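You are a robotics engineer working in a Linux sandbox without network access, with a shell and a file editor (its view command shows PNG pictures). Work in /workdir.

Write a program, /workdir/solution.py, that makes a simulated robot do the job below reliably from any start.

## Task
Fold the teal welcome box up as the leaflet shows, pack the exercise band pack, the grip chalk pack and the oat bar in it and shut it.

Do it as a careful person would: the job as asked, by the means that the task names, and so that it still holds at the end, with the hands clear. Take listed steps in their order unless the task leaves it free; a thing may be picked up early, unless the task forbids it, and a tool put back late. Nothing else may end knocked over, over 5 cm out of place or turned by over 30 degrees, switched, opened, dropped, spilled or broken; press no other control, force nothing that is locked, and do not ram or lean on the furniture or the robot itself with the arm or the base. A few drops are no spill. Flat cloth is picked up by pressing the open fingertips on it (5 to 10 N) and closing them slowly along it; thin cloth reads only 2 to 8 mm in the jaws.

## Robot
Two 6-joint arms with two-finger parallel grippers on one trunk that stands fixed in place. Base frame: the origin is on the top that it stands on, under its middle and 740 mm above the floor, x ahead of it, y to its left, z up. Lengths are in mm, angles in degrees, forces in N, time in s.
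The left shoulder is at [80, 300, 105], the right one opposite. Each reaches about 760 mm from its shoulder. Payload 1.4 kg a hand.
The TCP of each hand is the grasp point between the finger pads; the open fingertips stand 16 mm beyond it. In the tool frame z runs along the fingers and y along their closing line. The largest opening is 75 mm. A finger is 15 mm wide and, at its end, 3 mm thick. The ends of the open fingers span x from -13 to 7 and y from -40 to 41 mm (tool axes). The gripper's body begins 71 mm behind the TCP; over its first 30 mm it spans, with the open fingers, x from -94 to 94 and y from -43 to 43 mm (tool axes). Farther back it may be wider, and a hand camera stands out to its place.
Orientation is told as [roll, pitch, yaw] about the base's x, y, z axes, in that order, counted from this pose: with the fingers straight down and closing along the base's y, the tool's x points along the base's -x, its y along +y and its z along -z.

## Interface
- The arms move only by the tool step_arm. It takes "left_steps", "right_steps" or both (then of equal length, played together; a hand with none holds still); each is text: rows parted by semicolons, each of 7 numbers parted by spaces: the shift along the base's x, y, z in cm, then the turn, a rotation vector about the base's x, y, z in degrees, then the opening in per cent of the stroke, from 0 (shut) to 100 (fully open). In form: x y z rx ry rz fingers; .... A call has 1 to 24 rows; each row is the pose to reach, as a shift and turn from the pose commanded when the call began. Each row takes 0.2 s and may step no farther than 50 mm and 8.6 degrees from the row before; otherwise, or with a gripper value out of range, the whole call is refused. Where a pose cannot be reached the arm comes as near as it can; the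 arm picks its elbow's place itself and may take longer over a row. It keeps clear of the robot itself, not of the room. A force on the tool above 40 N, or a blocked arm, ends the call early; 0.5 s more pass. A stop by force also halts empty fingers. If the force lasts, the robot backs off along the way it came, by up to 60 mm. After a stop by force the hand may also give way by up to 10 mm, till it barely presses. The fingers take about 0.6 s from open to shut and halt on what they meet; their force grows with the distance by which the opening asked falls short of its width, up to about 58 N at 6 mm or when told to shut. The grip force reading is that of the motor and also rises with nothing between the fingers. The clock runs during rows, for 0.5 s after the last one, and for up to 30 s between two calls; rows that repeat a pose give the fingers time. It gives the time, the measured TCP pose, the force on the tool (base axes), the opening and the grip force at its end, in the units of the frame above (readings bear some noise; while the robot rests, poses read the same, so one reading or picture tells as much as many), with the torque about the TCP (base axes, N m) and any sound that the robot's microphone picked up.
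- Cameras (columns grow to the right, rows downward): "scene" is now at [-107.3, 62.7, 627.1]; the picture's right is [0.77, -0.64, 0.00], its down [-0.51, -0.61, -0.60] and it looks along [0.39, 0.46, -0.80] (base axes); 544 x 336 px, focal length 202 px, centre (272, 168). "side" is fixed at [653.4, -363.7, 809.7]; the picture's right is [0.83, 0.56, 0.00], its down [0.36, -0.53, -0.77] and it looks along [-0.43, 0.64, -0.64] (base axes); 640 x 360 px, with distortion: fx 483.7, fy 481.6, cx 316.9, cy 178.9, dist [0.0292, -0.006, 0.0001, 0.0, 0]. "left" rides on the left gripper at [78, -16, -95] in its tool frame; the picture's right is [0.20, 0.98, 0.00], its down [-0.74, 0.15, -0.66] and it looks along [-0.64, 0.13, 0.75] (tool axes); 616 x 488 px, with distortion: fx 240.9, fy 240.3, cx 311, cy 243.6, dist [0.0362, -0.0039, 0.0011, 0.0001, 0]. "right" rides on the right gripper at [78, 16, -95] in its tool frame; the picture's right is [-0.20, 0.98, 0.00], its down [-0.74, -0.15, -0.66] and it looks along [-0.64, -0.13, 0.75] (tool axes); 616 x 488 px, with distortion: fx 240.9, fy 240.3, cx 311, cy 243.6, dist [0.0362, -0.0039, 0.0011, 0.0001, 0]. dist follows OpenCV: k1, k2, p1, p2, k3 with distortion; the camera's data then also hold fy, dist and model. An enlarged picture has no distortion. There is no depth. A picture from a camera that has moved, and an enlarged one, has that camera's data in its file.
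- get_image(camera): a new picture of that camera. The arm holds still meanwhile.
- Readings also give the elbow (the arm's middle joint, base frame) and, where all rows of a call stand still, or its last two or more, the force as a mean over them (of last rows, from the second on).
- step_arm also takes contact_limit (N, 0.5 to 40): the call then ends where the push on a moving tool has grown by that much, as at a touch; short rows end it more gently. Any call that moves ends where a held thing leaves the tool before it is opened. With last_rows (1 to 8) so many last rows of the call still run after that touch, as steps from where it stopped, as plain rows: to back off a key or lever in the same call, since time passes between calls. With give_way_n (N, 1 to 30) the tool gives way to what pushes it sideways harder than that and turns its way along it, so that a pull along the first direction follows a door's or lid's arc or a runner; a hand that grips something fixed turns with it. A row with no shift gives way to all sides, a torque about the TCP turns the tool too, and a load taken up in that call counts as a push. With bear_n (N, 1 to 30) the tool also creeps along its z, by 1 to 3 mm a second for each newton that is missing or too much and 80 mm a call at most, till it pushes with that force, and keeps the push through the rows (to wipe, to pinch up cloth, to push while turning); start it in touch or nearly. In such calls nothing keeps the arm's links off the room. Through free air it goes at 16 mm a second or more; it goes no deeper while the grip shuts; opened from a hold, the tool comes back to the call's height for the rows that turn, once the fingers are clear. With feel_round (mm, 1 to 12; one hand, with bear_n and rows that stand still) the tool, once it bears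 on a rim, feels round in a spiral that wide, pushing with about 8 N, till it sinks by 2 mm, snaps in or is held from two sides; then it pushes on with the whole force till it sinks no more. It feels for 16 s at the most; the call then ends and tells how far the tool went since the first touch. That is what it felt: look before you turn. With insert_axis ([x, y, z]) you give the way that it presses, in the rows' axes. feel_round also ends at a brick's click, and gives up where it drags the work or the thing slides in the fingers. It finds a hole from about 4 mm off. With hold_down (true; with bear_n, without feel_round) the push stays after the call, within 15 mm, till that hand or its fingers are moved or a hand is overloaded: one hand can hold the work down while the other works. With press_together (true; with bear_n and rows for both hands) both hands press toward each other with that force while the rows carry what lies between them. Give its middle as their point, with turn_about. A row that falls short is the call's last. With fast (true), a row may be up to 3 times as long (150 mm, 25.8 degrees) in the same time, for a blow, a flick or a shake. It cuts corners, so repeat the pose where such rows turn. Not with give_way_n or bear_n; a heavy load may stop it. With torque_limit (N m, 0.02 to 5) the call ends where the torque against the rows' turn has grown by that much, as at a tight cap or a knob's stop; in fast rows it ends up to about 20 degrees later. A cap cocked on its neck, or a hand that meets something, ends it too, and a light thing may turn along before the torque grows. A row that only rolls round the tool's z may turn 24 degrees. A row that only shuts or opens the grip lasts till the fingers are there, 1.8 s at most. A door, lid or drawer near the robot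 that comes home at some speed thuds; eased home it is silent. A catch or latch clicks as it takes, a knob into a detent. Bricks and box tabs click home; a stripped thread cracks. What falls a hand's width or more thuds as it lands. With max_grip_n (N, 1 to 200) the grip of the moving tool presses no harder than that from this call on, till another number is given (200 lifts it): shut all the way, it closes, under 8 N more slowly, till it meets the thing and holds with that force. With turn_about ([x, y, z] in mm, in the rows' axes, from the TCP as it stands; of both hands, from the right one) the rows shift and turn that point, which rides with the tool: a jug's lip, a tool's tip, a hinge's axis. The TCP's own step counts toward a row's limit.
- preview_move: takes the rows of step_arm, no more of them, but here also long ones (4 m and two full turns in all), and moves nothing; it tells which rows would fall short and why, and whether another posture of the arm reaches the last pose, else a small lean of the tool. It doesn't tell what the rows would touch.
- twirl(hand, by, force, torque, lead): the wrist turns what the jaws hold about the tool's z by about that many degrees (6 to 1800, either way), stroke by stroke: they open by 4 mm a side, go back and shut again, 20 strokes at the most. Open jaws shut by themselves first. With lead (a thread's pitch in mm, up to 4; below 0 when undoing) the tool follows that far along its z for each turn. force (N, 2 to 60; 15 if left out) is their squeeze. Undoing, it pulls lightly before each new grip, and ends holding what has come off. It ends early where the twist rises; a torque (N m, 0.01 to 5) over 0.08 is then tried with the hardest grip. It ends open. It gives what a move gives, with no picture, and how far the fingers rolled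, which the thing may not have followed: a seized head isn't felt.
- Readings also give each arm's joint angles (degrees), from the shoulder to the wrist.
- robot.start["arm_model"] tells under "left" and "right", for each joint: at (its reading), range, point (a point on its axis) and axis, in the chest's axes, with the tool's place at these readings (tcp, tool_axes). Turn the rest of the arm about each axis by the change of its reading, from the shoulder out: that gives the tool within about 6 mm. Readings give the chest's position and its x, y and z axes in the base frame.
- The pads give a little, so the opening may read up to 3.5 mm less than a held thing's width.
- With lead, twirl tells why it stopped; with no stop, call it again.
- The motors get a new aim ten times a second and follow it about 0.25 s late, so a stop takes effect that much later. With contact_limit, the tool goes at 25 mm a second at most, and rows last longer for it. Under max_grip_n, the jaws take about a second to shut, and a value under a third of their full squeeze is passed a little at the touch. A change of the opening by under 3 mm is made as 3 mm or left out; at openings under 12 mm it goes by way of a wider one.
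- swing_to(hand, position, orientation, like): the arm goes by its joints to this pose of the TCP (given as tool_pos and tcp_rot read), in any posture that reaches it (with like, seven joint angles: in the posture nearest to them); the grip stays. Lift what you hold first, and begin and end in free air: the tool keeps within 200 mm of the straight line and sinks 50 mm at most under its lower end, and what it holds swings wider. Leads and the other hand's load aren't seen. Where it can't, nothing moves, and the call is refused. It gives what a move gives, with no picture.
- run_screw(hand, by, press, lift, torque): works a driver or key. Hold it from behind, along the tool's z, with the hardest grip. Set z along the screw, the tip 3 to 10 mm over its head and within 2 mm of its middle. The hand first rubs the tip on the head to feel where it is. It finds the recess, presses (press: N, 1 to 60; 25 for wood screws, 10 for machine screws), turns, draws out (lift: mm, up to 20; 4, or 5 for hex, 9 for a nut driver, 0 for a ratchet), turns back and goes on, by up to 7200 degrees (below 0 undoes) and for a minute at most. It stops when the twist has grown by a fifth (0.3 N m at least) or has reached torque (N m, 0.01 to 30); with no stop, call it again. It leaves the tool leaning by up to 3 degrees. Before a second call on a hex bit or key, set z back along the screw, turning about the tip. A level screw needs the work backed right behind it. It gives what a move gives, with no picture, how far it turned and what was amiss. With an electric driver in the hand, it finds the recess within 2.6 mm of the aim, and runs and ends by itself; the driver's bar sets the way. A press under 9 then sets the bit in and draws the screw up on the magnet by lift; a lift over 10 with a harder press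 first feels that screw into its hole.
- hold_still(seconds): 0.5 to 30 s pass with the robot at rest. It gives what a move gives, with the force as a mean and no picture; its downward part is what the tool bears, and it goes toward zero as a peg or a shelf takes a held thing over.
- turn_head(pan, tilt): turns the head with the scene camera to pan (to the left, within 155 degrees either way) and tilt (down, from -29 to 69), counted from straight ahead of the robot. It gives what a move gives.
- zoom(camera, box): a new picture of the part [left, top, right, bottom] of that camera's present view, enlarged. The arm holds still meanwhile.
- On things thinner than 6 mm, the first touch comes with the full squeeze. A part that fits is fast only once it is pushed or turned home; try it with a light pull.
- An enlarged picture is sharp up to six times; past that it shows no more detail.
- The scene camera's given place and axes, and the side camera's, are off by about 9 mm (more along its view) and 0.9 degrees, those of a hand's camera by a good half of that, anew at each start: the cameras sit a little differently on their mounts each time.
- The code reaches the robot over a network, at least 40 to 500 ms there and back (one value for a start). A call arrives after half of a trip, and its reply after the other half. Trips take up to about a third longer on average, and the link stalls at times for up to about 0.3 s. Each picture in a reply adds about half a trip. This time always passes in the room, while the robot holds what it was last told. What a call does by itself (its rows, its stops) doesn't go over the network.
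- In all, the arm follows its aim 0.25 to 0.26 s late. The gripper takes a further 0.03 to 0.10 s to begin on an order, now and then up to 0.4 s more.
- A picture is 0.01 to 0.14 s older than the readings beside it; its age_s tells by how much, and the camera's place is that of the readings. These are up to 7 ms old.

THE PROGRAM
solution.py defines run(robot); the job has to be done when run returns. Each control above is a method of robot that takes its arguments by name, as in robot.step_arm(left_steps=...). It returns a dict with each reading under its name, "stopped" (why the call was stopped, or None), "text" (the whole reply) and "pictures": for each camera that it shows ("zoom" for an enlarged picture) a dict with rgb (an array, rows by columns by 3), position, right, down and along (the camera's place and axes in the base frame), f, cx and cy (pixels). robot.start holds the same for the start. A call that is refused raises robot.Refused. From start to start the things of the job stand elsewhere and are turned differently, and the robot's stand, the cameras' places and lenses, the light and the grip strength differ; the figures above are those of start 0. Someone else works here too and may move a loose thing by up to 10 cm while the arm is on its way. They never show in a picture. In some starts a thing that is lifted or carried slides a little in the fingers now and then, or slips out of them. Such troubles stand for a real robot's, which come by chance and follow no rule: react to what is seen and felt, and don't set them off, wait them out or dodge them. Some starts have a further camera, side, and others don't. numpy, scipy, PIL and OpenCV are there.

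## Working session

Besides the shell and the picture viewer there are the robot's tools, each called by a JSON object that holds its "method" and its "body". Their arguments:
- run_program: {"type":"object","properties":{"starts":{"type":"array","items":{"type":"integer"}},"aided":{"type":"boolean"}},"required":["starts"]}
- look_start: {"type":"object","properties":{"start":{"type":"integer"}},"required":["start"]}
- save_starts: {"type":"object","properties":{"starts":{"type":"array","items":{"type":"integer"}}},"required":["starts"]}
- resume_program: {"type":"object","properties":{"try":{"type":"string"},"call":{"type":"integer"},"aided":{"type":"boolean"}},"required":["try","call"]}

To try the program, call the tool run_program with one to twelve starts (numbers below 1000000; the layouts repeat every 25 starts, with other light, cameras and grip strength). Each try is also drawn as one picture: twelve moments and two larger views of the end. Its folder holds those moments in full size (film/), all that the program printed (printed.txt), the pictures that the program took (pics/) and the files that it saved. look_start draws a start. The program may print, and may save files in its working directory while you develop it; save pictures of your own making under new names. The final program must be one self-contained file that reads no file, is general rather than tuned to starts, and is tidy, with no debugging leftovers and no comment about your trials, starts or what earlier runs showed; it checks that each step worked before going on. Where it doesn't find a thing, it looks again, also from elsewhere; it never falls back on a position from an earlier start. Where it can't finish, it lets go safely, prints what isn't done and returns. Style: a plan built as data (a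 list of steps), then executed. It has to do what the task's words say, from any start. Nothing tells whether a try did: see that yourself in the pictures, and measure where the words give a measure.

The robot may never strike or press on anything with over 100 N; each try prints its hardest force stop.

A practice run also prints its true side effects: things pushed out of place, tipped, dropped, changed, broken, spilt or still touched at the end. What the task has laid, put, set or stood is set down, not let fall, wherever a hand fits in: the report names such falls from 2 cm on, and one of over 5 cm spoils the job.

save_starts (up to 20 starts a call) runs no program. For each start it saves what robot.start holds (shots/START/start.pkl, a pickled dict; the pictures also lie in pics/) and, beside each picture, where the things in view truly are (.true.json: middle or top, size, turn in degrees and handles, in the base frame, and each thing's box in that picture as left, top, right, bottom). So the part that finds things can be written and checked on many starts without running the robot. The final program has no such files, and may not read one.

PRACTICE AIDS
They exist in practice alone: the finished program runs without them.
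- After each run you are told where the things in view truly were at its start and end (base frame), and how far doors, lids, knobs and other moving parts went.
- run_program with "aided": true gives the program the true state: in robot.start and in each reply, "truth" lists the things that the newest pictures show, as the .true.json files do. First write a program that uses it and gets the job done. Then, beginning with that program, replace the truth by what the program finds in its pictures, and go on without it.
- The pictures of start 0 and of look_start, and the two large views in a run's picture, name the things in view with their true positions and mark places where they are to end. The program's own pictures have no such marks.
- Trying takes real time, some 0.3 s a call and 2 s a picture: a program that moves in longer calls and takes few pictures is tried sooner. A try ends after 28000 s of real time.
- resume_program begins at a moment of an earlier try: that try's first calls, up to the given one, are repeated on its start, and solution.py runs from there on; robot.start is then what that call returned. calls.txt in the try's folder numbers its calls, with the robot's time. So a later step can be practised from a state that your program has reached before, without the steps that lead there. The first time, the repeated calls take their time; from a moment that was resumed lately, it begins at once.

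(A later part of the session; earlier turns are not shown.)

```bash
cd /workdir; mkdir -p tools tmp; cat > tools/truth.py <<'E'
import json,glob,pickle,sys
def things(s):
    T={}
    for f in glob.glob(f'shots/{s}/pics/*.true.json'):
        for t in json.load(open(f))['things']:
            T.setdefault(t['name'],t)
    return T
if __name__=='__main__':
    for s in range(40):
        T=things(s); d=pickle.load(open(f'shots/{s}/start.pkl','rb'))
        print(s, list(d['pictures']), d['head pan, tilt'], d['pictures']['scene']['position'],d['pictures']['scene']['f'], d['left_tool_pos'], d['right_tool_pos'])
        for n,t in T.items():
            if 'size' in t: print('    ',n,t.get('centre',t.get('top')),t['size'],t['yaw'],t.get('foot_top_z'))
E
python3 tools/truth.py
```

```text
0 ['scene', 'right', 'left', 'side'] [50.0, 52.9] [-107.3   62.7  627.1] 201.8 [396.6, 293.3, 112.0] [399.2, -294.0, 121.4]
     teal welcome box [217.0, 220.0, 2.0] [176.0, 108.0, 3.0] 87.0 [0.0, 3.0]
     exercise band pack [54.0, 572.0, 17.0] [95.0, 42.0, 17.0] 91.0 [8.0, 25.0]
     teal welcome box inside [213.0, 220.0, 3.0] [132.0, 81.0] 87.0 None
     grip chalk pack [143.0, 567.0, 17.0] [55.0, 40.0, 17.0] 87.0 [8.0, 25.0]
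     oat bar [228.0, 563.0, 16.0] [100.0, 32.0, 16.0] 84.0 [8.0, 24.0]
1 ['scene', 'right', 'left', 'side'] [29.5, 55.0] [-90.9  39.1 624.1] 221.3 [397.8, 293.0, 115.1] [398.3, -293.6, 122.8]
     teal welcome box [198.0, 163.0, 2.0] [176.0, 108.0, 3.0] 104.0 [0.0, 3.0]
     exercise band pack [50.0, 468.0, 17.0] [95.0, 42.0, 17.0] 94.0 [8.0, 25.0]
     teal welcome box inside [194.0, 162.0, 3.0] [132.0, 81.0] 104.0 None
     grip chalk pack [140.0, 469.0, 17.0] [55.0, 40.0, 17.0] 91.0 [8.0, 25.0]
     oat bar [225.0, 469.0, 16.0] [100.0, 32.0, 16.0] 87.0 [8.0, 24.0]
     welcome box board [145.0, 469.0, 4.0] [160.0, 300.0, 8.0] 90.0 [0.0, 8.0]
2 ['scene', 'right', 'left', 'side'] [48.0, 56.9] [-108.5   57.3  621.5] 268.7 [397.3, 293.9, 112.8] [398.5, -294.9, 121.6]
     teal welcome box [234.0, 227.0, 2.0] [176.0, 108.0, 3.0] 75.0 [0.0, 3.0]
     exercise band pack [53.0, 546.0, 17.0] [95.0, 42.0, 17.0] 121.0 [8.0, 25.0]
     teal welcome box inside [230.0, 228.0, 3.0] [132.0, 81.0] 75.0 None
     grip chalk pack [133.0, 587.0, 17.0] [55.0, 40.0, 17.0] 117.0 [8.0, 25.0]
     oat bar [209.0, 626.0, 16.0] [100.0, 32.0, 16.0] 114.0 [8.0, 24.0]
3 ['scene', 'right', 'left', 'side'] [53.8, 51.8] [-110.9   67.1  628.6] 214.8 [398.5, 292.9, 114.6] [398.0, -293.4, 122.2]
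     teal welcome box [229.0, 235.0, 2.0] [176.0, 108.0, 3.0] 101.0 [0.0, 3.0]
     exercise band pack [30.0, 503.0, 17.0] [95.0, 42.0, 17.0] 116.0 [8.0, 25.0]
     teal welcome box inside [225.0, 234.0, 3.0] [132.0, 81.0] 101.0 None
     grip chalk pack [113.0, 537.0, 17.0] [55.0, 40.0, 17.0] 112.0 [8.0, 25.0]
     oat bar [192.0, 569.0, 16.0] [100.0, 32.0, 16.0] 109.0 [8.0, 24.0]
4 ['scene', 'right', 'left', 'side'] [51.0, 56.4] [-111.1   60.4  622.2] 277.0 [397.5, 293.9, 112.3] [398.8, -293.7, 121.2]
     teal welcome box [201.0, 206.0, 2.0] [176.0, 108.0, 3.0] 94.0 [0.0, 3.0]
     exercise band pack [58.0, 532.0, 17.0] [95.0, 42.0, 17.0] 112.0 [8.0, 25.0]
     teal welcome box inside [197.0, 206.0, 3.0] [132.0, 81.0] 94.0 None
     grip chalk pack [143.0, 560.0, 17.0] [55.0, 40.0, 17.0] 108.0 [8.0, 25.0]
     oat bar [224.0, 586.0, 16.0] [100.0, 32.0, 16.0] 105.0 [8.0, 24.0]
5 ['scene', 'right', 'left', 'side'] [55.8, 57.7] [-117.3   62.8  620.4] 273.0 [397.1, 293.4, 112.5] [398.9, -294.3, 121.4]
     teal welcome box [226.0, 240.0, 2.0] [176.0, 108.0, 3.0] 105.0 [0.0, 3.0]
     exercise band pack [10.0, 559.0, 17.0] [95.0, 42.0, 17.0] 103.0 [8.0, 25.0]
     teal welcome box inside [222.0, 239.0, 3.0] [132.0, 81.0] 105.0 None
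     grip chalk pack [99.0, 573.0, 17.0] [55.0, 40.0, 17.0] 99.0 [8.0, 25.0]
     oat bar [183.0, 587.0, 16.0] [100.0, 32.0, 16.0] 96.0 [8.0, 24.0]
6 ['scene', 'right', 'left', 'side'] [40.5, 59.0] [-103.5   48.3  618.8] 203.9 [398.4, 292.7, 112.7] [397.9, -293.2, 121.7]
     teal welcome box [237.0, 194.0, 2.0] [176.0, 108.0, 3.0] 80.0 [0.0, 3.0]
     exercise band pack [33.0, 522.0, 17.0] [95.0, 42.0, 17.0] 105.0 [8.0, 25.0]
     teal welcome box inside [233.0, 195.0, 3.0] [132.0, 81.0] 80.0 None
     grip chalk pack [121.0, 539.0, 17.0] [55.0, 40.0, 17.0] 101.0 [8.0, 25.0]
     oat bar [205.0, 555.0, 16.0] [100.0, 32.0, 16.0] 98.0 [8.0, 24.0]
7 ['scene', 'right', 'left', 'side'] [44.4, 63.6] [-111.4   47.6  613. ] 225.9 [398.3, 292.8, 112.7] [397.6, -293.7, 121.5]
     teal welcome box [203.0, 163.0, 2.0] [176.0, 108.0, 3.0] 90.0 [0.0, 3.0]
     exercise band pack [30.0, 480.0, 17.0] [95.0, 42.0, 17.0] 93.0 [8.0, 25.0]
     teal welcome box inside [199.0, 163.0, 3.0] [132.0, 81.0] 90.0 None
     grip chalk pack [120.0, 479.0, 17.0] [55.0, 40.0, 17.0] 89.0 [8.0, 25.0]
     oat bar [205.0, 478.0, 16.0] [100.0, 32.0, 16.0] 86.0 [8.0, 24.0]
     welcome box board [125.0, 479.0, 4.0] [160.0, 300.0, 8.0] 89.0 [0.0, 8.0]
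8 ['scene', 'right', 'left', 'side'] [61.9, 54.0] [-122.    71.2  625.6] 251.9 [397.6, 293.0, 105.3] [398.6, -293.7, 121.6]
     teal welcome box [196.0, 227.0, 2.0] [176.0, 108.0, 3.0] 74.0 [0.0, 3.0]
     exercise band pack [52.0, 501.0, 17.0] [95.0, 42.0, 17.0] 110.0 [8.0, 25.0]
     teal welcome box inside [192.0, 228.0, 3.0] [132.0, 81.0] 74.0 None
     grip chalk pack [138.0, 526.0, 17.0] [55.0, 40.0, 17.0] 106.0 [8.0, 25.0]
     oat bar [220.0, 549.0, 16.0] [100.0, 32.0, 16.0] 103.0 [8.0, 24.0]
9 ['scene', 'right', 'left', 'side'] [42.7, 55.4] [-102.    53.6  623.6] 241.8 [398.3, 292.9, 109.5] [399.3, -293.4, 120.9]
     teal welcome box [243.0, 197.0, 2.0] [176.0, 108.0, 3.0] 80.0 [0.0, 3.0]
     exercise band pack [21.0, 606.0, 17.0] [95.0, 42.0, 17.0] 76.0 [8.0, 25.0]
     teal welcome box inside [239.0, 198.0, 3.0] [132.0, 81.0] 80.0 None
     grip chalk pack [106.0, 578.0, 17.0] [55.0, 40.0, 17.0] 72.0 [8.0, 25.0]
     oat bar [187.0, 552.0, 16.0] [100.0, 32.0, 16.0] 69.0 [8.0, 24.0]
10 ['scene', 'right', 'left', 'side'] [62.4, 58.7] [-125.4   66.3  619.1] 257.7 [394.6, 293.3, 117.9] [398.2, -294.4, 121.3]
     teal welcome box [178.0, 208.0, 2.0] [176.0, 108.0, 3.0] 90.0 [0.0, 3.0]
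     exercise band pack [49.0, 518.0, 17.0] [95.0, 42.0, 17.0] 102.0 [8.0, 25.0]
     teal welcome box inside [174.0, 208.0, 3.0] [132.0, 81.0] 90.0 None
     grip chalk pack [138.0, 531.0, 17.0] [55.0, 40.0, 17.0] 99.0 [8.0, 25.0]
     oat bar [222.0, 543.0, 16.0] [100.0, 32.0, 16.0] 95.0 [8.0, 24.0]
11 ['scene', 'right', 'left', 'side'] [41.8, 53.0] [-99.   54.6 627. ] 241.8 [398.0, 293.7, 109.9] [398.9, -293.9, 121.3]
     teal welcome box [215.0, 183.0, 2.0] [176.0, 108.0, 3.0] 68.0 [0.0, 3.0]
     exercise band pack [48.0, 537.0, 17.0] [95.0, 42.0, 17.0] 117.0 [8.0, 25.0]
     teal welcome box inside [211.0, 184.0, 3.0] [132.0, 81.0] 68.0 None
     grip chalk pack [131.0, 573.0, 17.0] [55.0, 40.0, 17.0] 114.0 [8.0, 25.0]
     oat bar [209.0, 606.0, 16.0] [100.0, 32.0, 16.0] 110.0 [8.0, 24.0]
12 ['scene', 'right', 'left', 'side'] [43.2, 50.0] [-97.9  58.4 631.3] 223.0 [398.1, 293.8, 113.4] [397.9, -294.0, 122.3]
     teal welcome box [199.0, 216.0, 2.0] [176.0, 108.0, 3.0] 103.0 [0.0, 3.0]
     exercise band pack [18.0, 498.0, 17.0] [95.0, 42.0, 17.0] 106.0 [8.0, 25.0]
     teal welcome box inside [195.0, 215.0, 3.0] [132.0, 81.0] 103.0 None
     grip chalk pack [105.0, 517.0, 17.0] [55.0, 40.0, 17.0] 103.0 [8.0, 25.0]
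     oat bar [188.0, 536.0, 16.0] [100.0, 32.0, 16.0] 99.0 [8.0, 24.0]
13 ['scene', 'right', 'left', 'side'] [34.8, 47.4] [-87.7  50.2 635.3] 255.4 [398.9, 293.4, 113.1] [398.8, -292.7, 121.7]
     teal welcome box [232.0, 243.0, 2.0] [176.0, 108.0, 3.0] 90.0 [0.0, 3.0]
     exercise band pack [52.0, 560.0, 17.0] [95.0, 42.0, 17.0] 99.0 [8.0, 25.0]
     teal welcome box inside [228.0, 243.0, 3.0] [132.0, 81.0] 90.0 None
     grip chalk pack [142.0, 568.0, 17.0] [55.0, 40.0, 17.0] 95.0 [8.0, 25.0]
     oat bar [226.0, 575.0, 16.0] [100.0, 32.0, 16.0] 92.0 [8.0, 24.0]
14 ['scene', 'right', 'left', 'side'] [35.1, 54.2] [-94.2  46.2 625.2] 259.7 [397.7, 293.8, 113.2] [397.8, -293.2, 121.6]
     teal welcome box [237.0, 230.0, 2.0] [176.0, 108.0, 3.0] 96.0 [0.0, 3.0]
     exercise band pack [61.0, 606.0, 17.0] [95.0, 42.0, 17.0] 81.0 [8.0, 25.0]
     teal welcome box inside [233.0, 230.0, 3.0] [132.0, 81.0] 96.0 None
     grip chalk pack [149.0, 586.0, 17.0] [55.0, 40.0, 17.0] 78.0 [8.0, 25.0]
     oat bar [232.0, 568.0, 16.0] [100.0, 32.0, 16.0] 74.0 [8.0, 24.0]
15 ['scene', 'right', 'left', 'side'] [52.1, 51.2] [-108.5   66.2  629.6] 215.9 [396.7, 293.5, 112.7] [397.6, -293.9, 121.1]
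     teal welcome box [207.0, 192.0, 2.0] [176.0, 108.0, 3.0] 106.0 [0.0, 3.0]
     exercise band pack [26.0, 548.0, 17.0] [95.0, 42.0, 17.0] 102.0 [8.0, 25.0]
     teal welcome box inside [203.0, 191.0, 3.0] [132.0, 81.0] 106.0 None
     grip chalk pack [115.0, 560.0, 17.0] [55.0, 40.0, 17.0] 98.0 [8.0, 25.0]
     oat bar [199.0, 572.0, 16.0] [100.0, 32.0, 16.0] 95.0 [8.0, 24.0]
16 ['scene', 'right', 'left', 'side'] [65.9, 52.0] [-126.1   75.8  628.5] 232.5 [397.5, 293.0, 111.9] [398.4, -293.1, 121.5]
     teal welcome box [215.0, 245.0, 2.0] [176.0, 108.0, 3.0] 84.0 [0.0, 3.0]
     exercise band pack [57.0, 518.0, 17.0] [95.0, 42.0, 17.0] 107.0 [8.0, 25.0]
     teal welcome box inside [211.0, 245.0, 3.0] [132.0, 81.0] 84.0 None
     grip chalk pack [145.0, 538.0, 17.0] [55.0, 40.0, 17.0] 103.0 [8.0, 25.0]
     oat bar [227.0, 557.0, 16.0] [100.0, 32.0, 16.0] 100.0 [8.0, 24.0]
17 ['scene', 'right', 'left', 'side'] [46.8, 62.2] [-112.    51.1  614.8] 247.5 [398.3, 292.5, 113.1] [397.1, -293.5, 122.1]
     teal welcome box [196.0, 83.0, 2.0] [176.0, 108.0, 3.0] 116.0 [0.0, 3.0]
     exercise band pack [29.0, 498.0, 17.0] [95.0, 42.0, 17.0] 79.0 [8.0, 25.0]
     teal welcome box inside [192.0, 82.0, 3.0] [132.0, 81.0] 116.0 None
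     grip chalk pack [116.0, 475.0, 17.0] [55.0, 40.0, 17.0] 76.0 [8.0, 25.0]
     oat bar [198.0, 454.0, 16.0] [100.0, 32.0, 16.0] 72.0 [8.0, 24.0]
     welcome box board [121.0, 474.0, 4.0] [160.0, 300.0, 8.0] 76.0 [0.0, 8.0]
18 ['scene', 'right', 'left', 'side'] [39.5, 53.0] [-96.9  52.1 626.9] 211.5 [398.3, 292.8, 112.5] [398.5, -294.2, 121.1]
     teal welcome box [224.0, 242.0, 2.0] [176.0, 108.0, 3.0] 76.0 [0.0, 3.0]
     exercise band pack [44.0, 579.0, 17.0] [95.0, 42.0, 17.0] 88.0 [8.0, 25.0]
     teal welcome box inside [220.0, 243.0, 3.0] [132.0, 81.0] 76.0 None
     grip chalk pack [133.0, 569.0, 17.0] [55.0, 40.0, 17.0] 84.0 [8.0, 25.0]
     oat bar [218.0, 560.0, 16.0] [100.0, 32.0, 16.0] 81.0 [8.0, 24.0]
19 ['scene', 'right', 'left', 'side'] [42.1, 54.7] [-100.8   53.5  624.5] 241.1 [397.7, 293.2, 114.1] [398.0, -294.3, 122.5]
     teal welcome box [210.0, 212.0, 2.0] [176.0, 108.0, 3.0] 116.0 [0.0, 3.0]
     exercise band pack [10.0, 587.0, 17.0] [95.0, 42.0, 17.0] 85.0 [8.0, 25.0]
     teal welcome box inside [206.0, 210.0, 3.0] [132.0, 81.0] 116.0 None
     grip chalk pack [99.0, 573.0, 17.0] [55.0, 40.0, 17.0] 81.0 [8.0, 25.0]
     oat bar [183.0, 560.0, 16.0] [100.0, 32.0, 16.0] 78.0 [8.0, 24.0]
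20 ['scene', 'right', 'left', 'side'] [64.2, 57.2] [-126.6   69.1  621.2] 253.6 [397.8, 293.4, 113.9] [398.2, -294.3, 121.4]
     teal welcome box [200.0, 211.0, 2.0] [176.0, 108.0, 3.0] 78.0 [0.0, 3.0]
     exercise band pack [36.0, 607.0, 17.0] [95.0, 42.0, 17.0] 81.0 [8.0, 25.0]
     teal welcome box inside [196.0, 211.0, 3.0] [132.0, 81.0] 78.0 None
     grip chalk pack [123.0, 588.0, 17.0] [55.0, 40.0, 17.0] 78.0 [8.0, 25.0]
     oat bar [206.0, 569.0, 16.0] [100.0, 32.0, 16.0] 74.0 [8.0, 24.0]
21 ['scene', 'right', 'left', 'side'] [46.1, 55.7] [-105.6   56.7  623.2] 217.1 [398.2, 293.0, 107.3] [398.7, -294.2, 121.3]
     teal welcome box [233.0, 217.0, 2.0] [176.0, 108.0, 3.0] 74.0 [0.0, 3.0]
     exercise band pack [37.0, 510.0, 17.0] [95.0, 42.0, 17.0] 103.0 [8.0, 25.0]
     teal welcome box inside [229.0, 218.0, 3.0] [132.0, 81.0] 74.0 None
     grip chalk pack [126.0, 525.0, 17.0] [55.0, 40.0, 17.0] 99.0 [8.0, 25.0]
     oat bar [210.0, 538.0, 16.0] [100.0, 32.0, 16.0] 96.0 [8.0, 24.0]
22 ['scene', 'right', 'left', 'side'] [52.3, 62.0] [-117.    55.6  614.9] 260.1 [397.8, 293.9, 115.2] [398.1, -293.4, 122.5]
     teal welcome box [249.0, 231.0, 2.0] [176.0, 108.0, 3.0] 77.0 [0.0, 3.0]
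     exercise band pack [18.0, 621.0, 17.0] [95.0, 42.0, 17.0] 74.0 [8.0, 25.0]
     teal welcome box inside [245.0, 232.0, 3.0] [132.0, 81.0] 77.0 None
     grip chalk pack [103.0, 591.0, 17.0] [55.0, 40.0, 17.0] 71.0 [8.0, 25.0]
     oat bar [183.0, 563.0, 16.0] [100.0, 32.0, 16.0] 67.0 [8.0, 24.0]
23 ['scene', 'right', 'left', 'side'] [64.8, 55.6] [-126.5   71.2  623.3] 261.9 [398.7, 293.3, 108.2] [398.1, -293.8, 121.2]
     teal welcome box [213.0, 221.0, 2.0] [176.0, 108.0, 3.0] 84.0 [0.0, 3.0]
     exercise band pack [46.0, 562.0, 17.0] [95.0, 42.0, 17.0] 98.0 [8.0, 25.0]
     teal welcome box inside [209.0, 222.0, 3.0] [132.0, 81.0] 84.0 None
     grip chalk pack [136.0, 569.0, 17.0] [55.0, 40.0, 17.0] 95.0 [8.0, 25.0]
     oat bar [221.0, 575.0, 16.0] [100.0, 32.0, 16.0] 91.0 [8.0, 24.0]
24 ['scene', 'right', 'left', 'side'] [48.1, 59.9] [-111.    54.4  617.6] 234.1 [397.9, 293.5, 112.3] [398.7, -293.7, 121.1]
     teal welcome box [213.0, 224.0, 2.0] [176.0, 108.0, 3.0] 107.0 [0.0, 3.0]
     exercise band pack [8.0, 506.0, 17.0] [95.0, 42.0, 17.0] 107.0 [8.0, 25.0]
     teal welcome box inside [209.0, 223.0, 3.0] [132.0, 81.0] 107.0 None
     grip chalk pack [96.0, 527.0, 17.0] [55.0, 40.0, 17.0] 103.0 [8.0, 25.0]
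     oat bar [178.0, 546.0, 16.0] [100.0, 32.0, 16.0] 100.0 [8.0, 24.0]
25 ['scene', 'right', 'left', 'side'] [64.5, 60.8] [-128.4   66.2  614. ] 254.4 [396.9, 293.1, 112.2] [399.2, -294.1, 121.4]
     teal welcome box [217.0, 220.0, 2.0] [176.0, 108.0, 3.0] 87.0 [0.0, 3.0]
     exercise band pack [54.0, 572.0, 17.0] [95.0, 42.0, 17.0] 91.0 [8.0, 25.0]
     teal welcome box inside [213.0, 220.0, 3.0] [132.0, 81.0] 87.0 None
     grip chalk pack [143.0, 567.0, 17.0] [55.0, 40.0, 17.0] 87.0 [8.0, 25.0]
     oat bar [228.0, 563.0, 16.0] [100.0, 32.0, 16.0] 84.0 [8.0, 24.0]
26 ['scene', 'right', 'left', 'side'] [53.0, 62.5] [-118.1   55.5  614.3] 218.1 [397.8, 293.1, 115.3] [398.2, -293.4, 122.8]
     teal welcome box [198.0, 163.0, 2.0] [176.0, 108.0, 3.0] 104.0 [0.0, 3.0]
     exercise band pack [50.0, 468.0, 17.0] [95.0, 42.0, 17.0] 94.0 [8.0, 25.0]
     teal welcome box inside [194.0, 162.0, 3.0] [132.0, 81.0] 104.0 None
     grip chalk pack [140.0, 469.0, 17.0] [55.0, 40.0, 17.0] 91.0 [8.0, 25.0]
     oat bar [225.0, 469.0, 16.0] [100.0, 32.0, 16.0] 87.0 [8.0, 24.0]
     welcome box board [145.0, 469.0, 4.0] [160.0, 300.0, 8.0] 90.0 [0.0, 8.0]
27 ['scene', 'right', 'left', 'side'] [44.9, 61.2] [-109.5   50.5  616. ] 258.4 [397.2, 293.8, 112.7] [398.4, -294.5, 121.4]
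     teal welcome box [234.0, 227.0, 2.0] [176.0, 108.0, 3.0] 75.0 [0.0, 3.0]
     exercise band pack [53.0, 546.0, 17.0] [95.0, 42.0, 17.0] 121.0 [8.0, 25.0]
     teal welcome box inside [230.0, 228.0, 3.0] [132.0, 81.0] 75.0 None
     grip chalk pack [133.0, 587.0, 17.0] [55.0, 40.0, 17.0] 117.0 [8.0, 25.0]
     oat bar [209.0, 626.0, 16.0] [100.0, 32.0, 16.0] 114.0 [8.0, 24.0]
28 ['scene', 'right', 'left', 'side'] [57.2, 63.1] [-122.7   57.8  613.6] 249.6 [398.6, 292.7, 114.4] [397.6, -293.4, 122.4]
     teal welcome box [229.0, 235.0, 2.0] [176.0, 108.0, 3.0] 101.0 [0.0, 3.0]
     exercise band pack [30.0, 503.0, 17.0] [95.0, 42.0, 17.0] 116.0 [8.0, 25.0]
     teal welcome box inside [225.0, 234.0, 3.0] [132.0, 81.0] 101.0 None
     grip chalk pack [113.0, 537.0, 17.0] [55.0, 40.0, 17.0] 112.0 [8.0, 25.0]
     oat bar [192.0, 569.0, 16.0] [100.0, 32.0, 16.0] 109.0 [8.0, 24.0]
29 ['scene', 'right', 'left', 'side'] [57.3, 54.4] [-116.7   67.5  625. ] 210.6 [397.5, 293.9, 112.3] [398.9, -293.9, 121.5]
     teal welcome box [201.0, 206.0, 2.0] [176.0, 108.0, 3.0] 94.0 [0.0, 3.0]
     exercise band pack [58.0, 532.0, 17.0] [95.0, 42.0, 17.0] 112.0 [8.0, 25.0]
     teal welcome box inside [197.0, 206.0, 3.0] [132.0, 81.0] 94.0 None
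     grip chalk pack [143.0, 560.0, 17.0] [55.0, 40.0, 17.0] 108.0 [8.0, 25.0]
     oat bar [224.0, 586.0, 16.0] [100.0, 32.0, 16.0] 105.0 [8.0, 24.0]
30 ['scene', 'right', 'left', 'side'] [38.8, 48.1] [-92.   54.7 634.2] 243.4 [397.3, 293.2, 112.2] [398.8, -294.1, 121.6]
     teal welcome box [226.0, 240.0, 2.0] [176.0, 108.0, 3.0] 105.0 [0.0, 3.0]
     exercise band pack [10.0, 559.0, 17.0] [95.0, 42.0, 17.0] 103.0 [8.0, 25.0]
     teal welcome box inside [222.0, 239.0, 3.0] [132.0, 81.0] 105.0 None
     grip chalk pack [99.0, 573.0, 17.0] [55.0, 40.0, 17.0] 99.0 [8.0, 25.0]
     oat bar [183.0, 587.0, 16.0] [100.0, 32.0, 16.0] 96.0 [8.0, 24.0]
31 ['scene', 'right', 'left', 'side'] [35.8, 55.3] [-95.9  46.3 623.8] 262.8 [398.5, 292.6, 112.2] [398.1, -293.1, 121.5]
     teal welcome box [237.0, 194.0, 2.0] [176.0, 108.0, 3.0] 80.0 [0.0, 3.0]
     exercise band pack [33.0, 522.0, 17.0] [95.0, 42.0, 17.0] 105.0 [8.0, 25.0]
     teal welcome box inside [233.0, 195.0, 3.0] [132.0, 81.0] 80.0 None
     grip chalk pack [121.0, 539.0, 17.0] [55.0, 40.0, 17.0] 101.0 [8.0, 25.0]
     oat bar [205.0, 555.0, 16.0] [100.0, 32.0, 16.0] 98.0 [8.0, 24.0]
32 ['scene', 'right', 'left', 'side'] [61.7, 56.2] [-123.    68.7  622.6] 213.7 [398.4, 293.0, 112.8] [397.8, -294.0, 121.5]
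     teal welcome box [203.0, 163.0, 2.0] [176.0, 108.0, 3.0] 90.0 [0.0, 3.0]
     exercise band pack [30.0, 480.0, 17.0] [95.0, 42.0, 17.0] 93.0 [8.0, 25.0]
     teal welcome box inside [199.0, 163.0, 3.0] [132.0, 81.0] 90.0 None
     grip chalk pack [120.0, 479.0, 17.0] [55.0, 40.0, 17.0] 89.0 [8.0, 25.0]
     oat bar [205.0, 478.0, 16.0] [100.0, 32.0, 16.0] 86.0 [8.0, 24.0]
     welcome box board [125.0, 479.0, 4.0] [160.0, 300.0, 8.0] 89.0 [0.0, 8.0]
33 ['scene', 'right', 'left', 'side'] [31.9, 55.8] [-93.4  41.4 622.9] 269.4 [397.8, 292.8, 105.4] [398.5, -293.8, 121.6]
     teal welcome box [196.0, 227.0, 2.0] [176.0, 108.0, 3.0] 74.0 [0.0, 3.0]
     exercise band pack [52.0, 501.0, 17.0] [95.0, 42.0, 17.0] 110.0 [8.0, 25.0]
     teal welcome box inside [192.0, 228.0, 3.0] [132.0, 81.0] 74.0 None
     grip chalk pack [138.0, 526.0, 17.0] [55.0, 40.0, 17.0] 106.0 [8.0, 25.0]
     oat bar [220.0, 549.0, 16.0] [100.0, 32.0, 16.0] 103.0 [8.0, 24.0]
34 ['scene', 'right', 'left', 'side'] [41.3, 52.7] [-98.2  54.2 627.3] 206.1 [398.3, 293.0, 109.5] [399.1, -293.3, 120.7]
     teal welcome box [243.0, 197.0, 2.0] [176.0, 108.0, 3.0] 80.0 [0.0, 3.0]
     exercise band pack [21.0, 606.0, 17.0] [95.0, 42.0, 17.0] 76.0 [8.0, 25.0]
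     teal welcome box inside [239.0, 198.0, 3.0] [132.0, 81.0] 80.0 None
     grip chalk pack [106.0, 578.0, 17.0] [55.0, 40.0, 17.0] 72.0 [8.0, 25.0]
     oat bar [187.0, 552.0, 16.0] [100.0, 32.0, 16.0] 69.0 [8.0, 24.0]
35 ['scene', 'right', 'left', 'side'] [42.3, 52.4] [-96.4  58.  623.4] 202.0 [394.8, 293.5, 118.1] [398.2, -294.3, 121.4]
     teal welcome box [178.0, 208.0, 2.0] [176.0, 108.0, 3.0] 90.0 [0.0, 3.0]
     exercise band pack [49.0, 518.0, 17.0] [95.0, 42.0, 17.0] 102.0 [8.0, 25.0]
     teal welcome box inside [174.0, 208.0, 3.0] [132.0, 81.0] 90.0 None
     grip chalk pack [138.0, 531.0, 17.0] [55.0, 40.0, 17.0] 99.0 [8.0, 25.0]
     oat bar [222.0, 543.0, 16.0] [100.0, 32.0, 16.0] 95.0 [8.0, 24.0]
36 ['scene', 'right', 'left', 'side'] [34.4, 64.6] [-104.9   37.8  611.9] 246.4 [397.9, 293.8, 109.9] [399.1, -293.7, 121.4]
     teal welcome box [215.0, 183.0, 2.0] [176.0, 108.0, 3.0] 68.0 [0.0, 3.0]
     exercise band pack [48.0, 537.0, 17.0] [95.0, 42.0, 17.0] 117.0 [8.0, 25.0]
     teal welcome box inside [211.0, 184.0, 3.0] [132.0, 81.0] 68.0 None
     grip chalk pack [131.0, 573.0, 17.0] [55.0, 40.0, 17.0] 114.0 [8.0, 25.0]
     oat bar [209.0, 606.0, 16.0] [100.0, 32.0, 16.0] 110.0 [8.0, 24.0]
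37 ['scene', 'right', 'left', 'side'] [37.5, 55.1] [-97.1  48.2 624. ] 256.8 [397.9, 293.7, 112.9] [398.1, -294.1, 122.0]
     teal welcome box [199.0, 216.0, 2.0] [176.0, 108.0, 3.0] 103.0 [0.0, 3.0]
     exercise band pack [18.0, 498.0, 17.0] [95.0, 42.0, 17.0] 106.0 [8.0, 25.0]
     teal welcome box inside [195.0, 215.0, 3.0] [132.0, 81.0] 103.0 None
     grip chalk pack [105.0, 517.0, 17.0] [55.0, 40.0, 17.0] 103.0 [8.0, 25.0]
     oat bar [188.0, 536.0, 16.0] [100.0, 32.0, 16.0] 99.0 [8.0, 24.0]
38 ['scene', 'right', 'left', 'side'] [46.9, 54.9] [-105.7   58.1  624.3] 270.5 [398.9, 293.5, 113.1] [398.8, -292.6, 121.8]
     teal welcome box [232.0, 243.0, 2.0] [176.0, 108.0, 3.0] 90.0 [0.0, 3.0]
     exercise band pack [52.0, 560.0, 17.0] [95.0, 42.0, 17.0] 99.0 [8.0, 25.0]
     teal welcome box inside [228.0, 243.0, 3.0] [132.0, 81.0] 90.0 None
     grip chalk pack [142.0, 568.0, 17.0] [55.0, 40.0, 17.0] 95.0 [8.0, 25.0]
     oat bar [226.0, 575.0, 16.0] [100.0, 32.0, 16.0] 92.0 [8.0, 24.0]
39 ['scene', 'right', 'left', 'side'] [37.6, 54.3] [-96.4  49.  625.1] 272.1 [397.5, 294.0, 113.4] [397.9, -293.2, 121.8]
     teal welcome box [237.0, 230.0, 2.0] [176.0, 108.0, 3.0] 96.0 [0.0, 3.0]
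     exercise band pack [61.0, 606.0, 17.0] [95.0, 42.0, 17.0] 81.0 [8.0, 25.0]
     teal welcome box inside [233.0, 230.0, 3.0] [132.0, 81.0] 96.0 None
     grip chalk pack [149.0, 586.0, 17.0] [55.0, 40.0, 17.0] 78.0 [8.0, 25.0]
     oat bar [232.0, 568.0, 16.0] [100.0, 32.0, 16.0] 74.0 [8.0, 24.0]
```

```bash
cd /workdir; python3 -c "
from PIL import Image
for name,cam,w,h in [('scene','scene',544,336),('side','side',640,360)]:
  for k in range(2):
    im=Image.new('RGB',(w*3,h*4))
    for i in range(12):
        s=k*12+i
        try: im.paste(Image.open(f'shots/{s}/pics/000_{cam}.png'),((i%3)*w,(i//3)*h))
        except Exception as e: print(e)
    im.save(f'tmp/all_{name}{k}.png')
"
```

```text
(no output)
```

View /workdir/tmp/all_scene0.png

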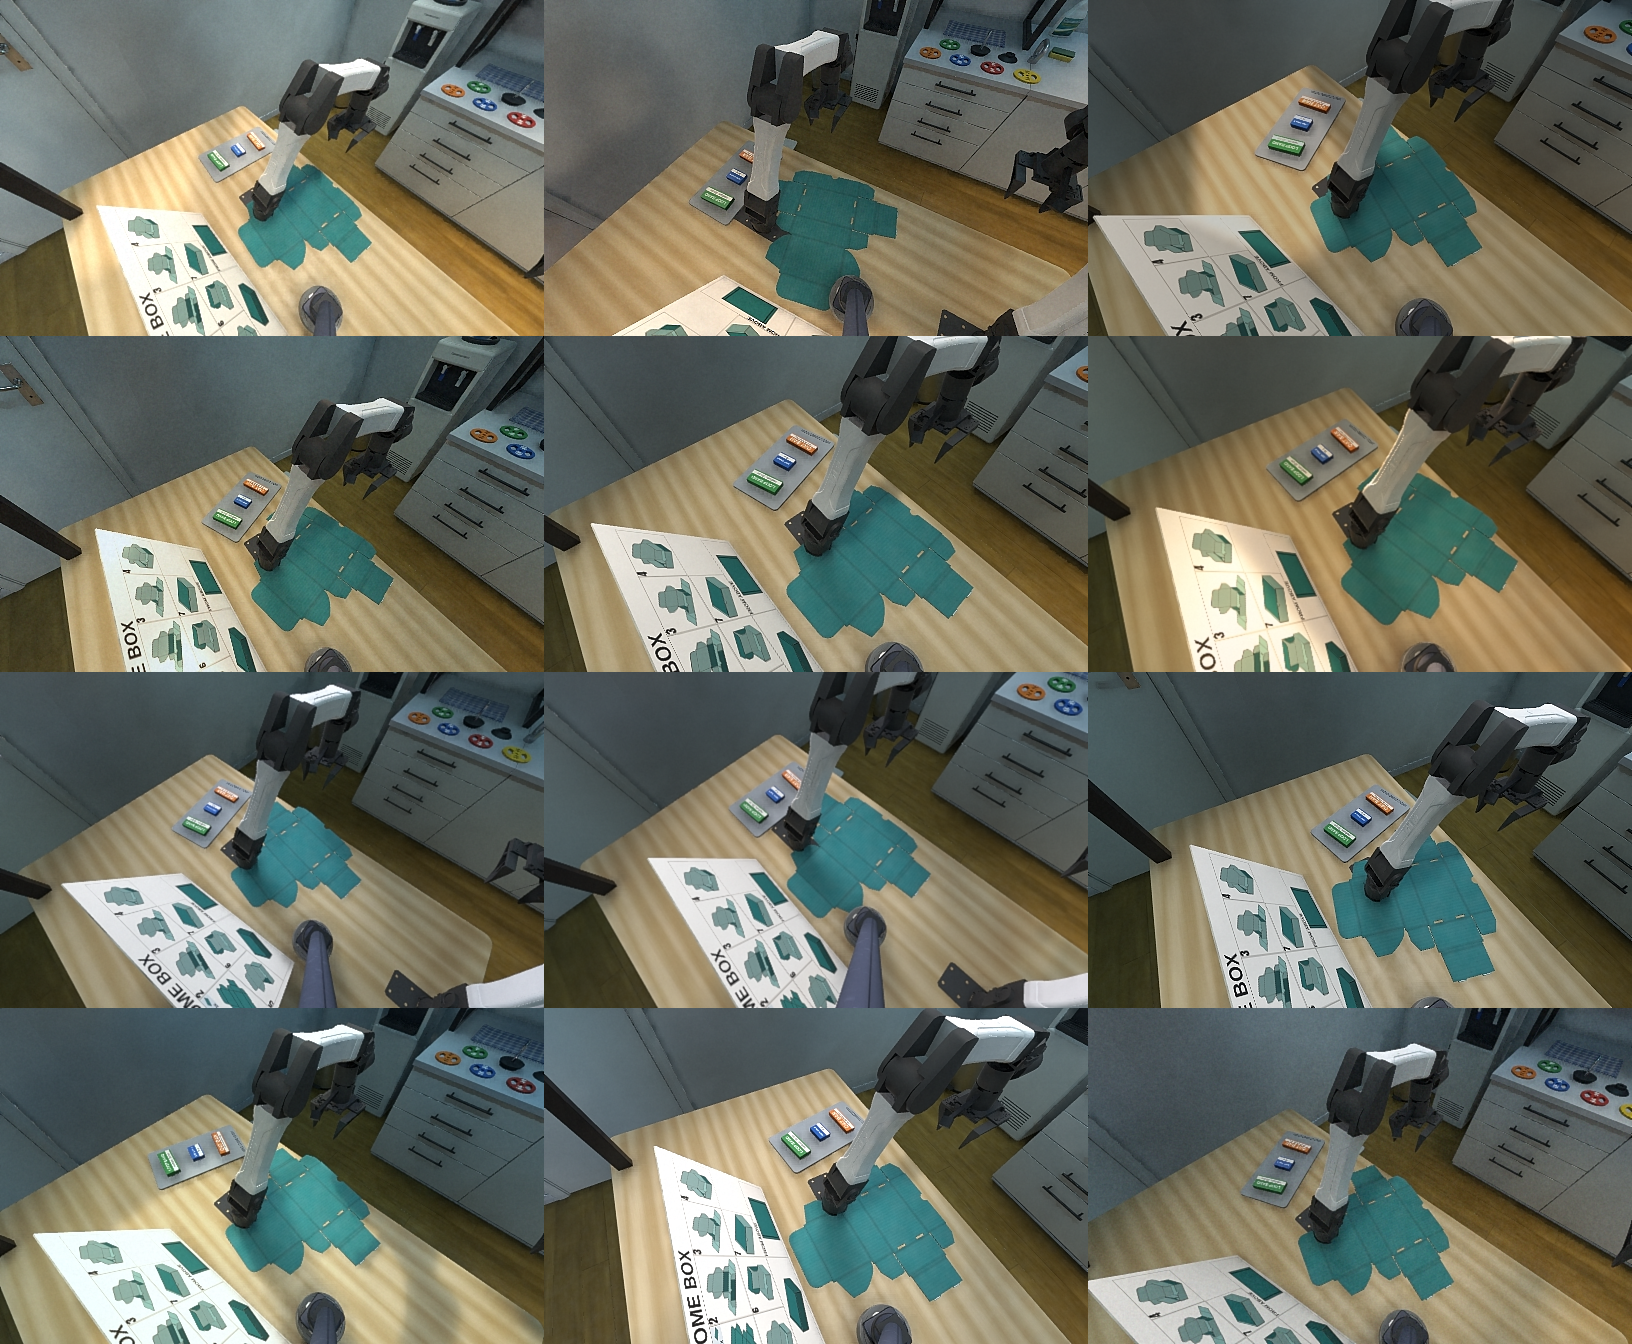

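View /workdir/tmp/all_side0.png

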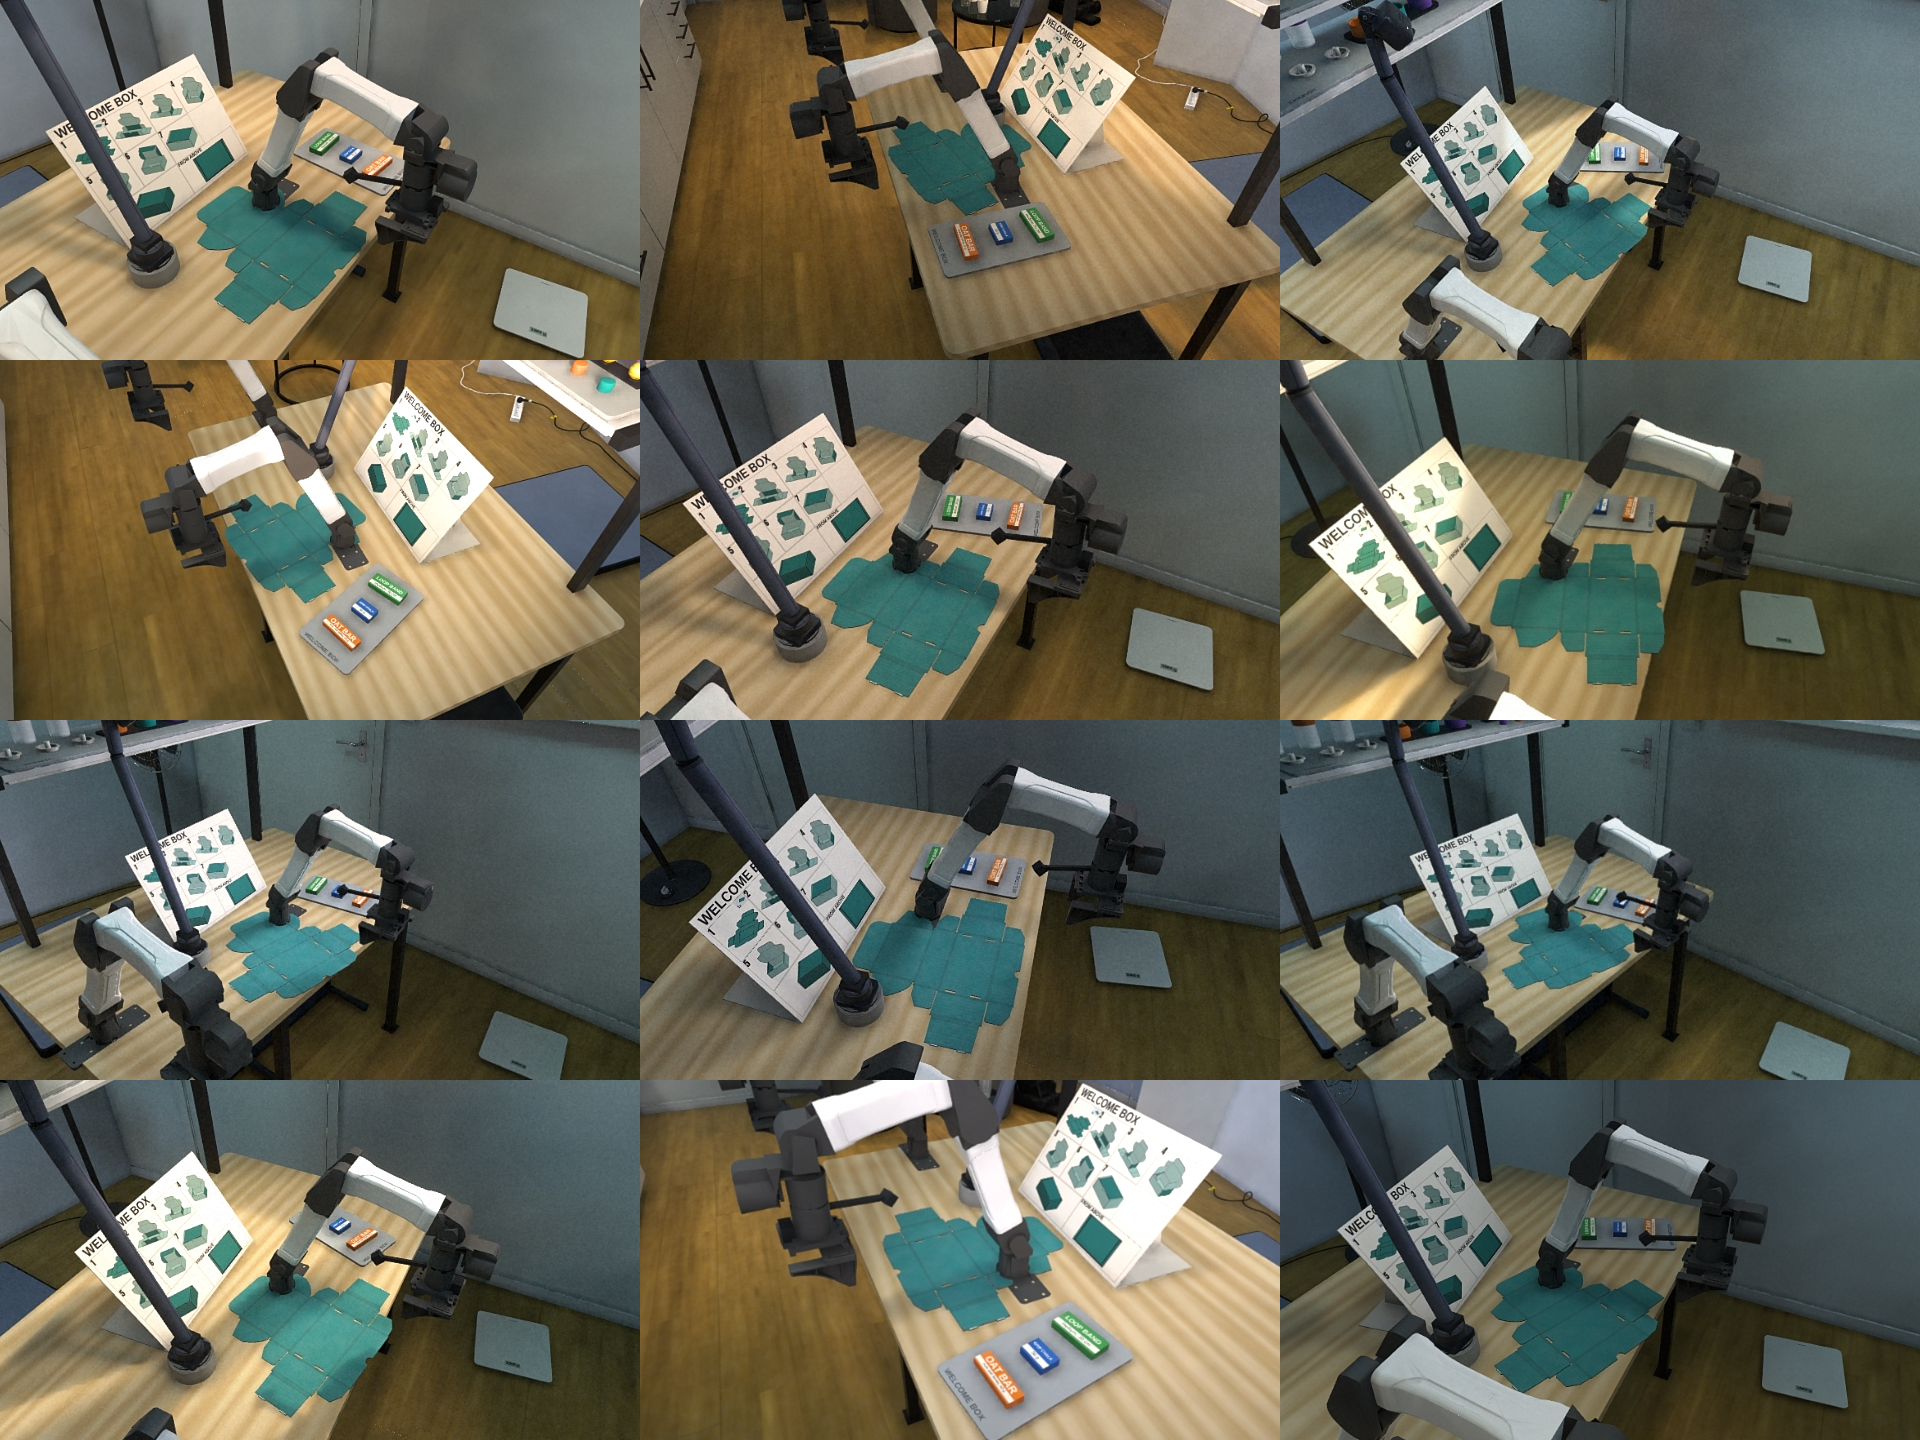

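```bash
cd /workdir; cat > solution.py <<'E'
import json
def run(robot):
    for t in robot.start.get('truth',[]): print(json.dumps(t))
    r=robot.zoom(camera='side', box=[410,0,590,180])
    print(r['text'])
    r=robot.zoom(camera='side', box=[420,20,520,100])
    r=robot.zoom(camera='side', box=[490,50,590,130])
    r=robot.zoom(camera='side', box=[410,70,510,150])
    r=robot.zoom(camera='side', box=[240,100,440,260])
    r=robot.zoom(camera='side', box=[290,220,500,360])
    r=robot.turn_head(pan=20,tilt=60)
    print(r['text'], r.keys())
    r=robot.get_image(camera='scene')
    r=robot.zoom(camera='scene', box=[130,80,370,280])
    print({k:v for k,v in r['pictures']['zoom'].items() if k!='rgb'}, r['pictures']['zoom']['rgb'].shape)
    for t in r.get('truth',[]): print(json.dumps(t))
E
```

```text
(no output)
```

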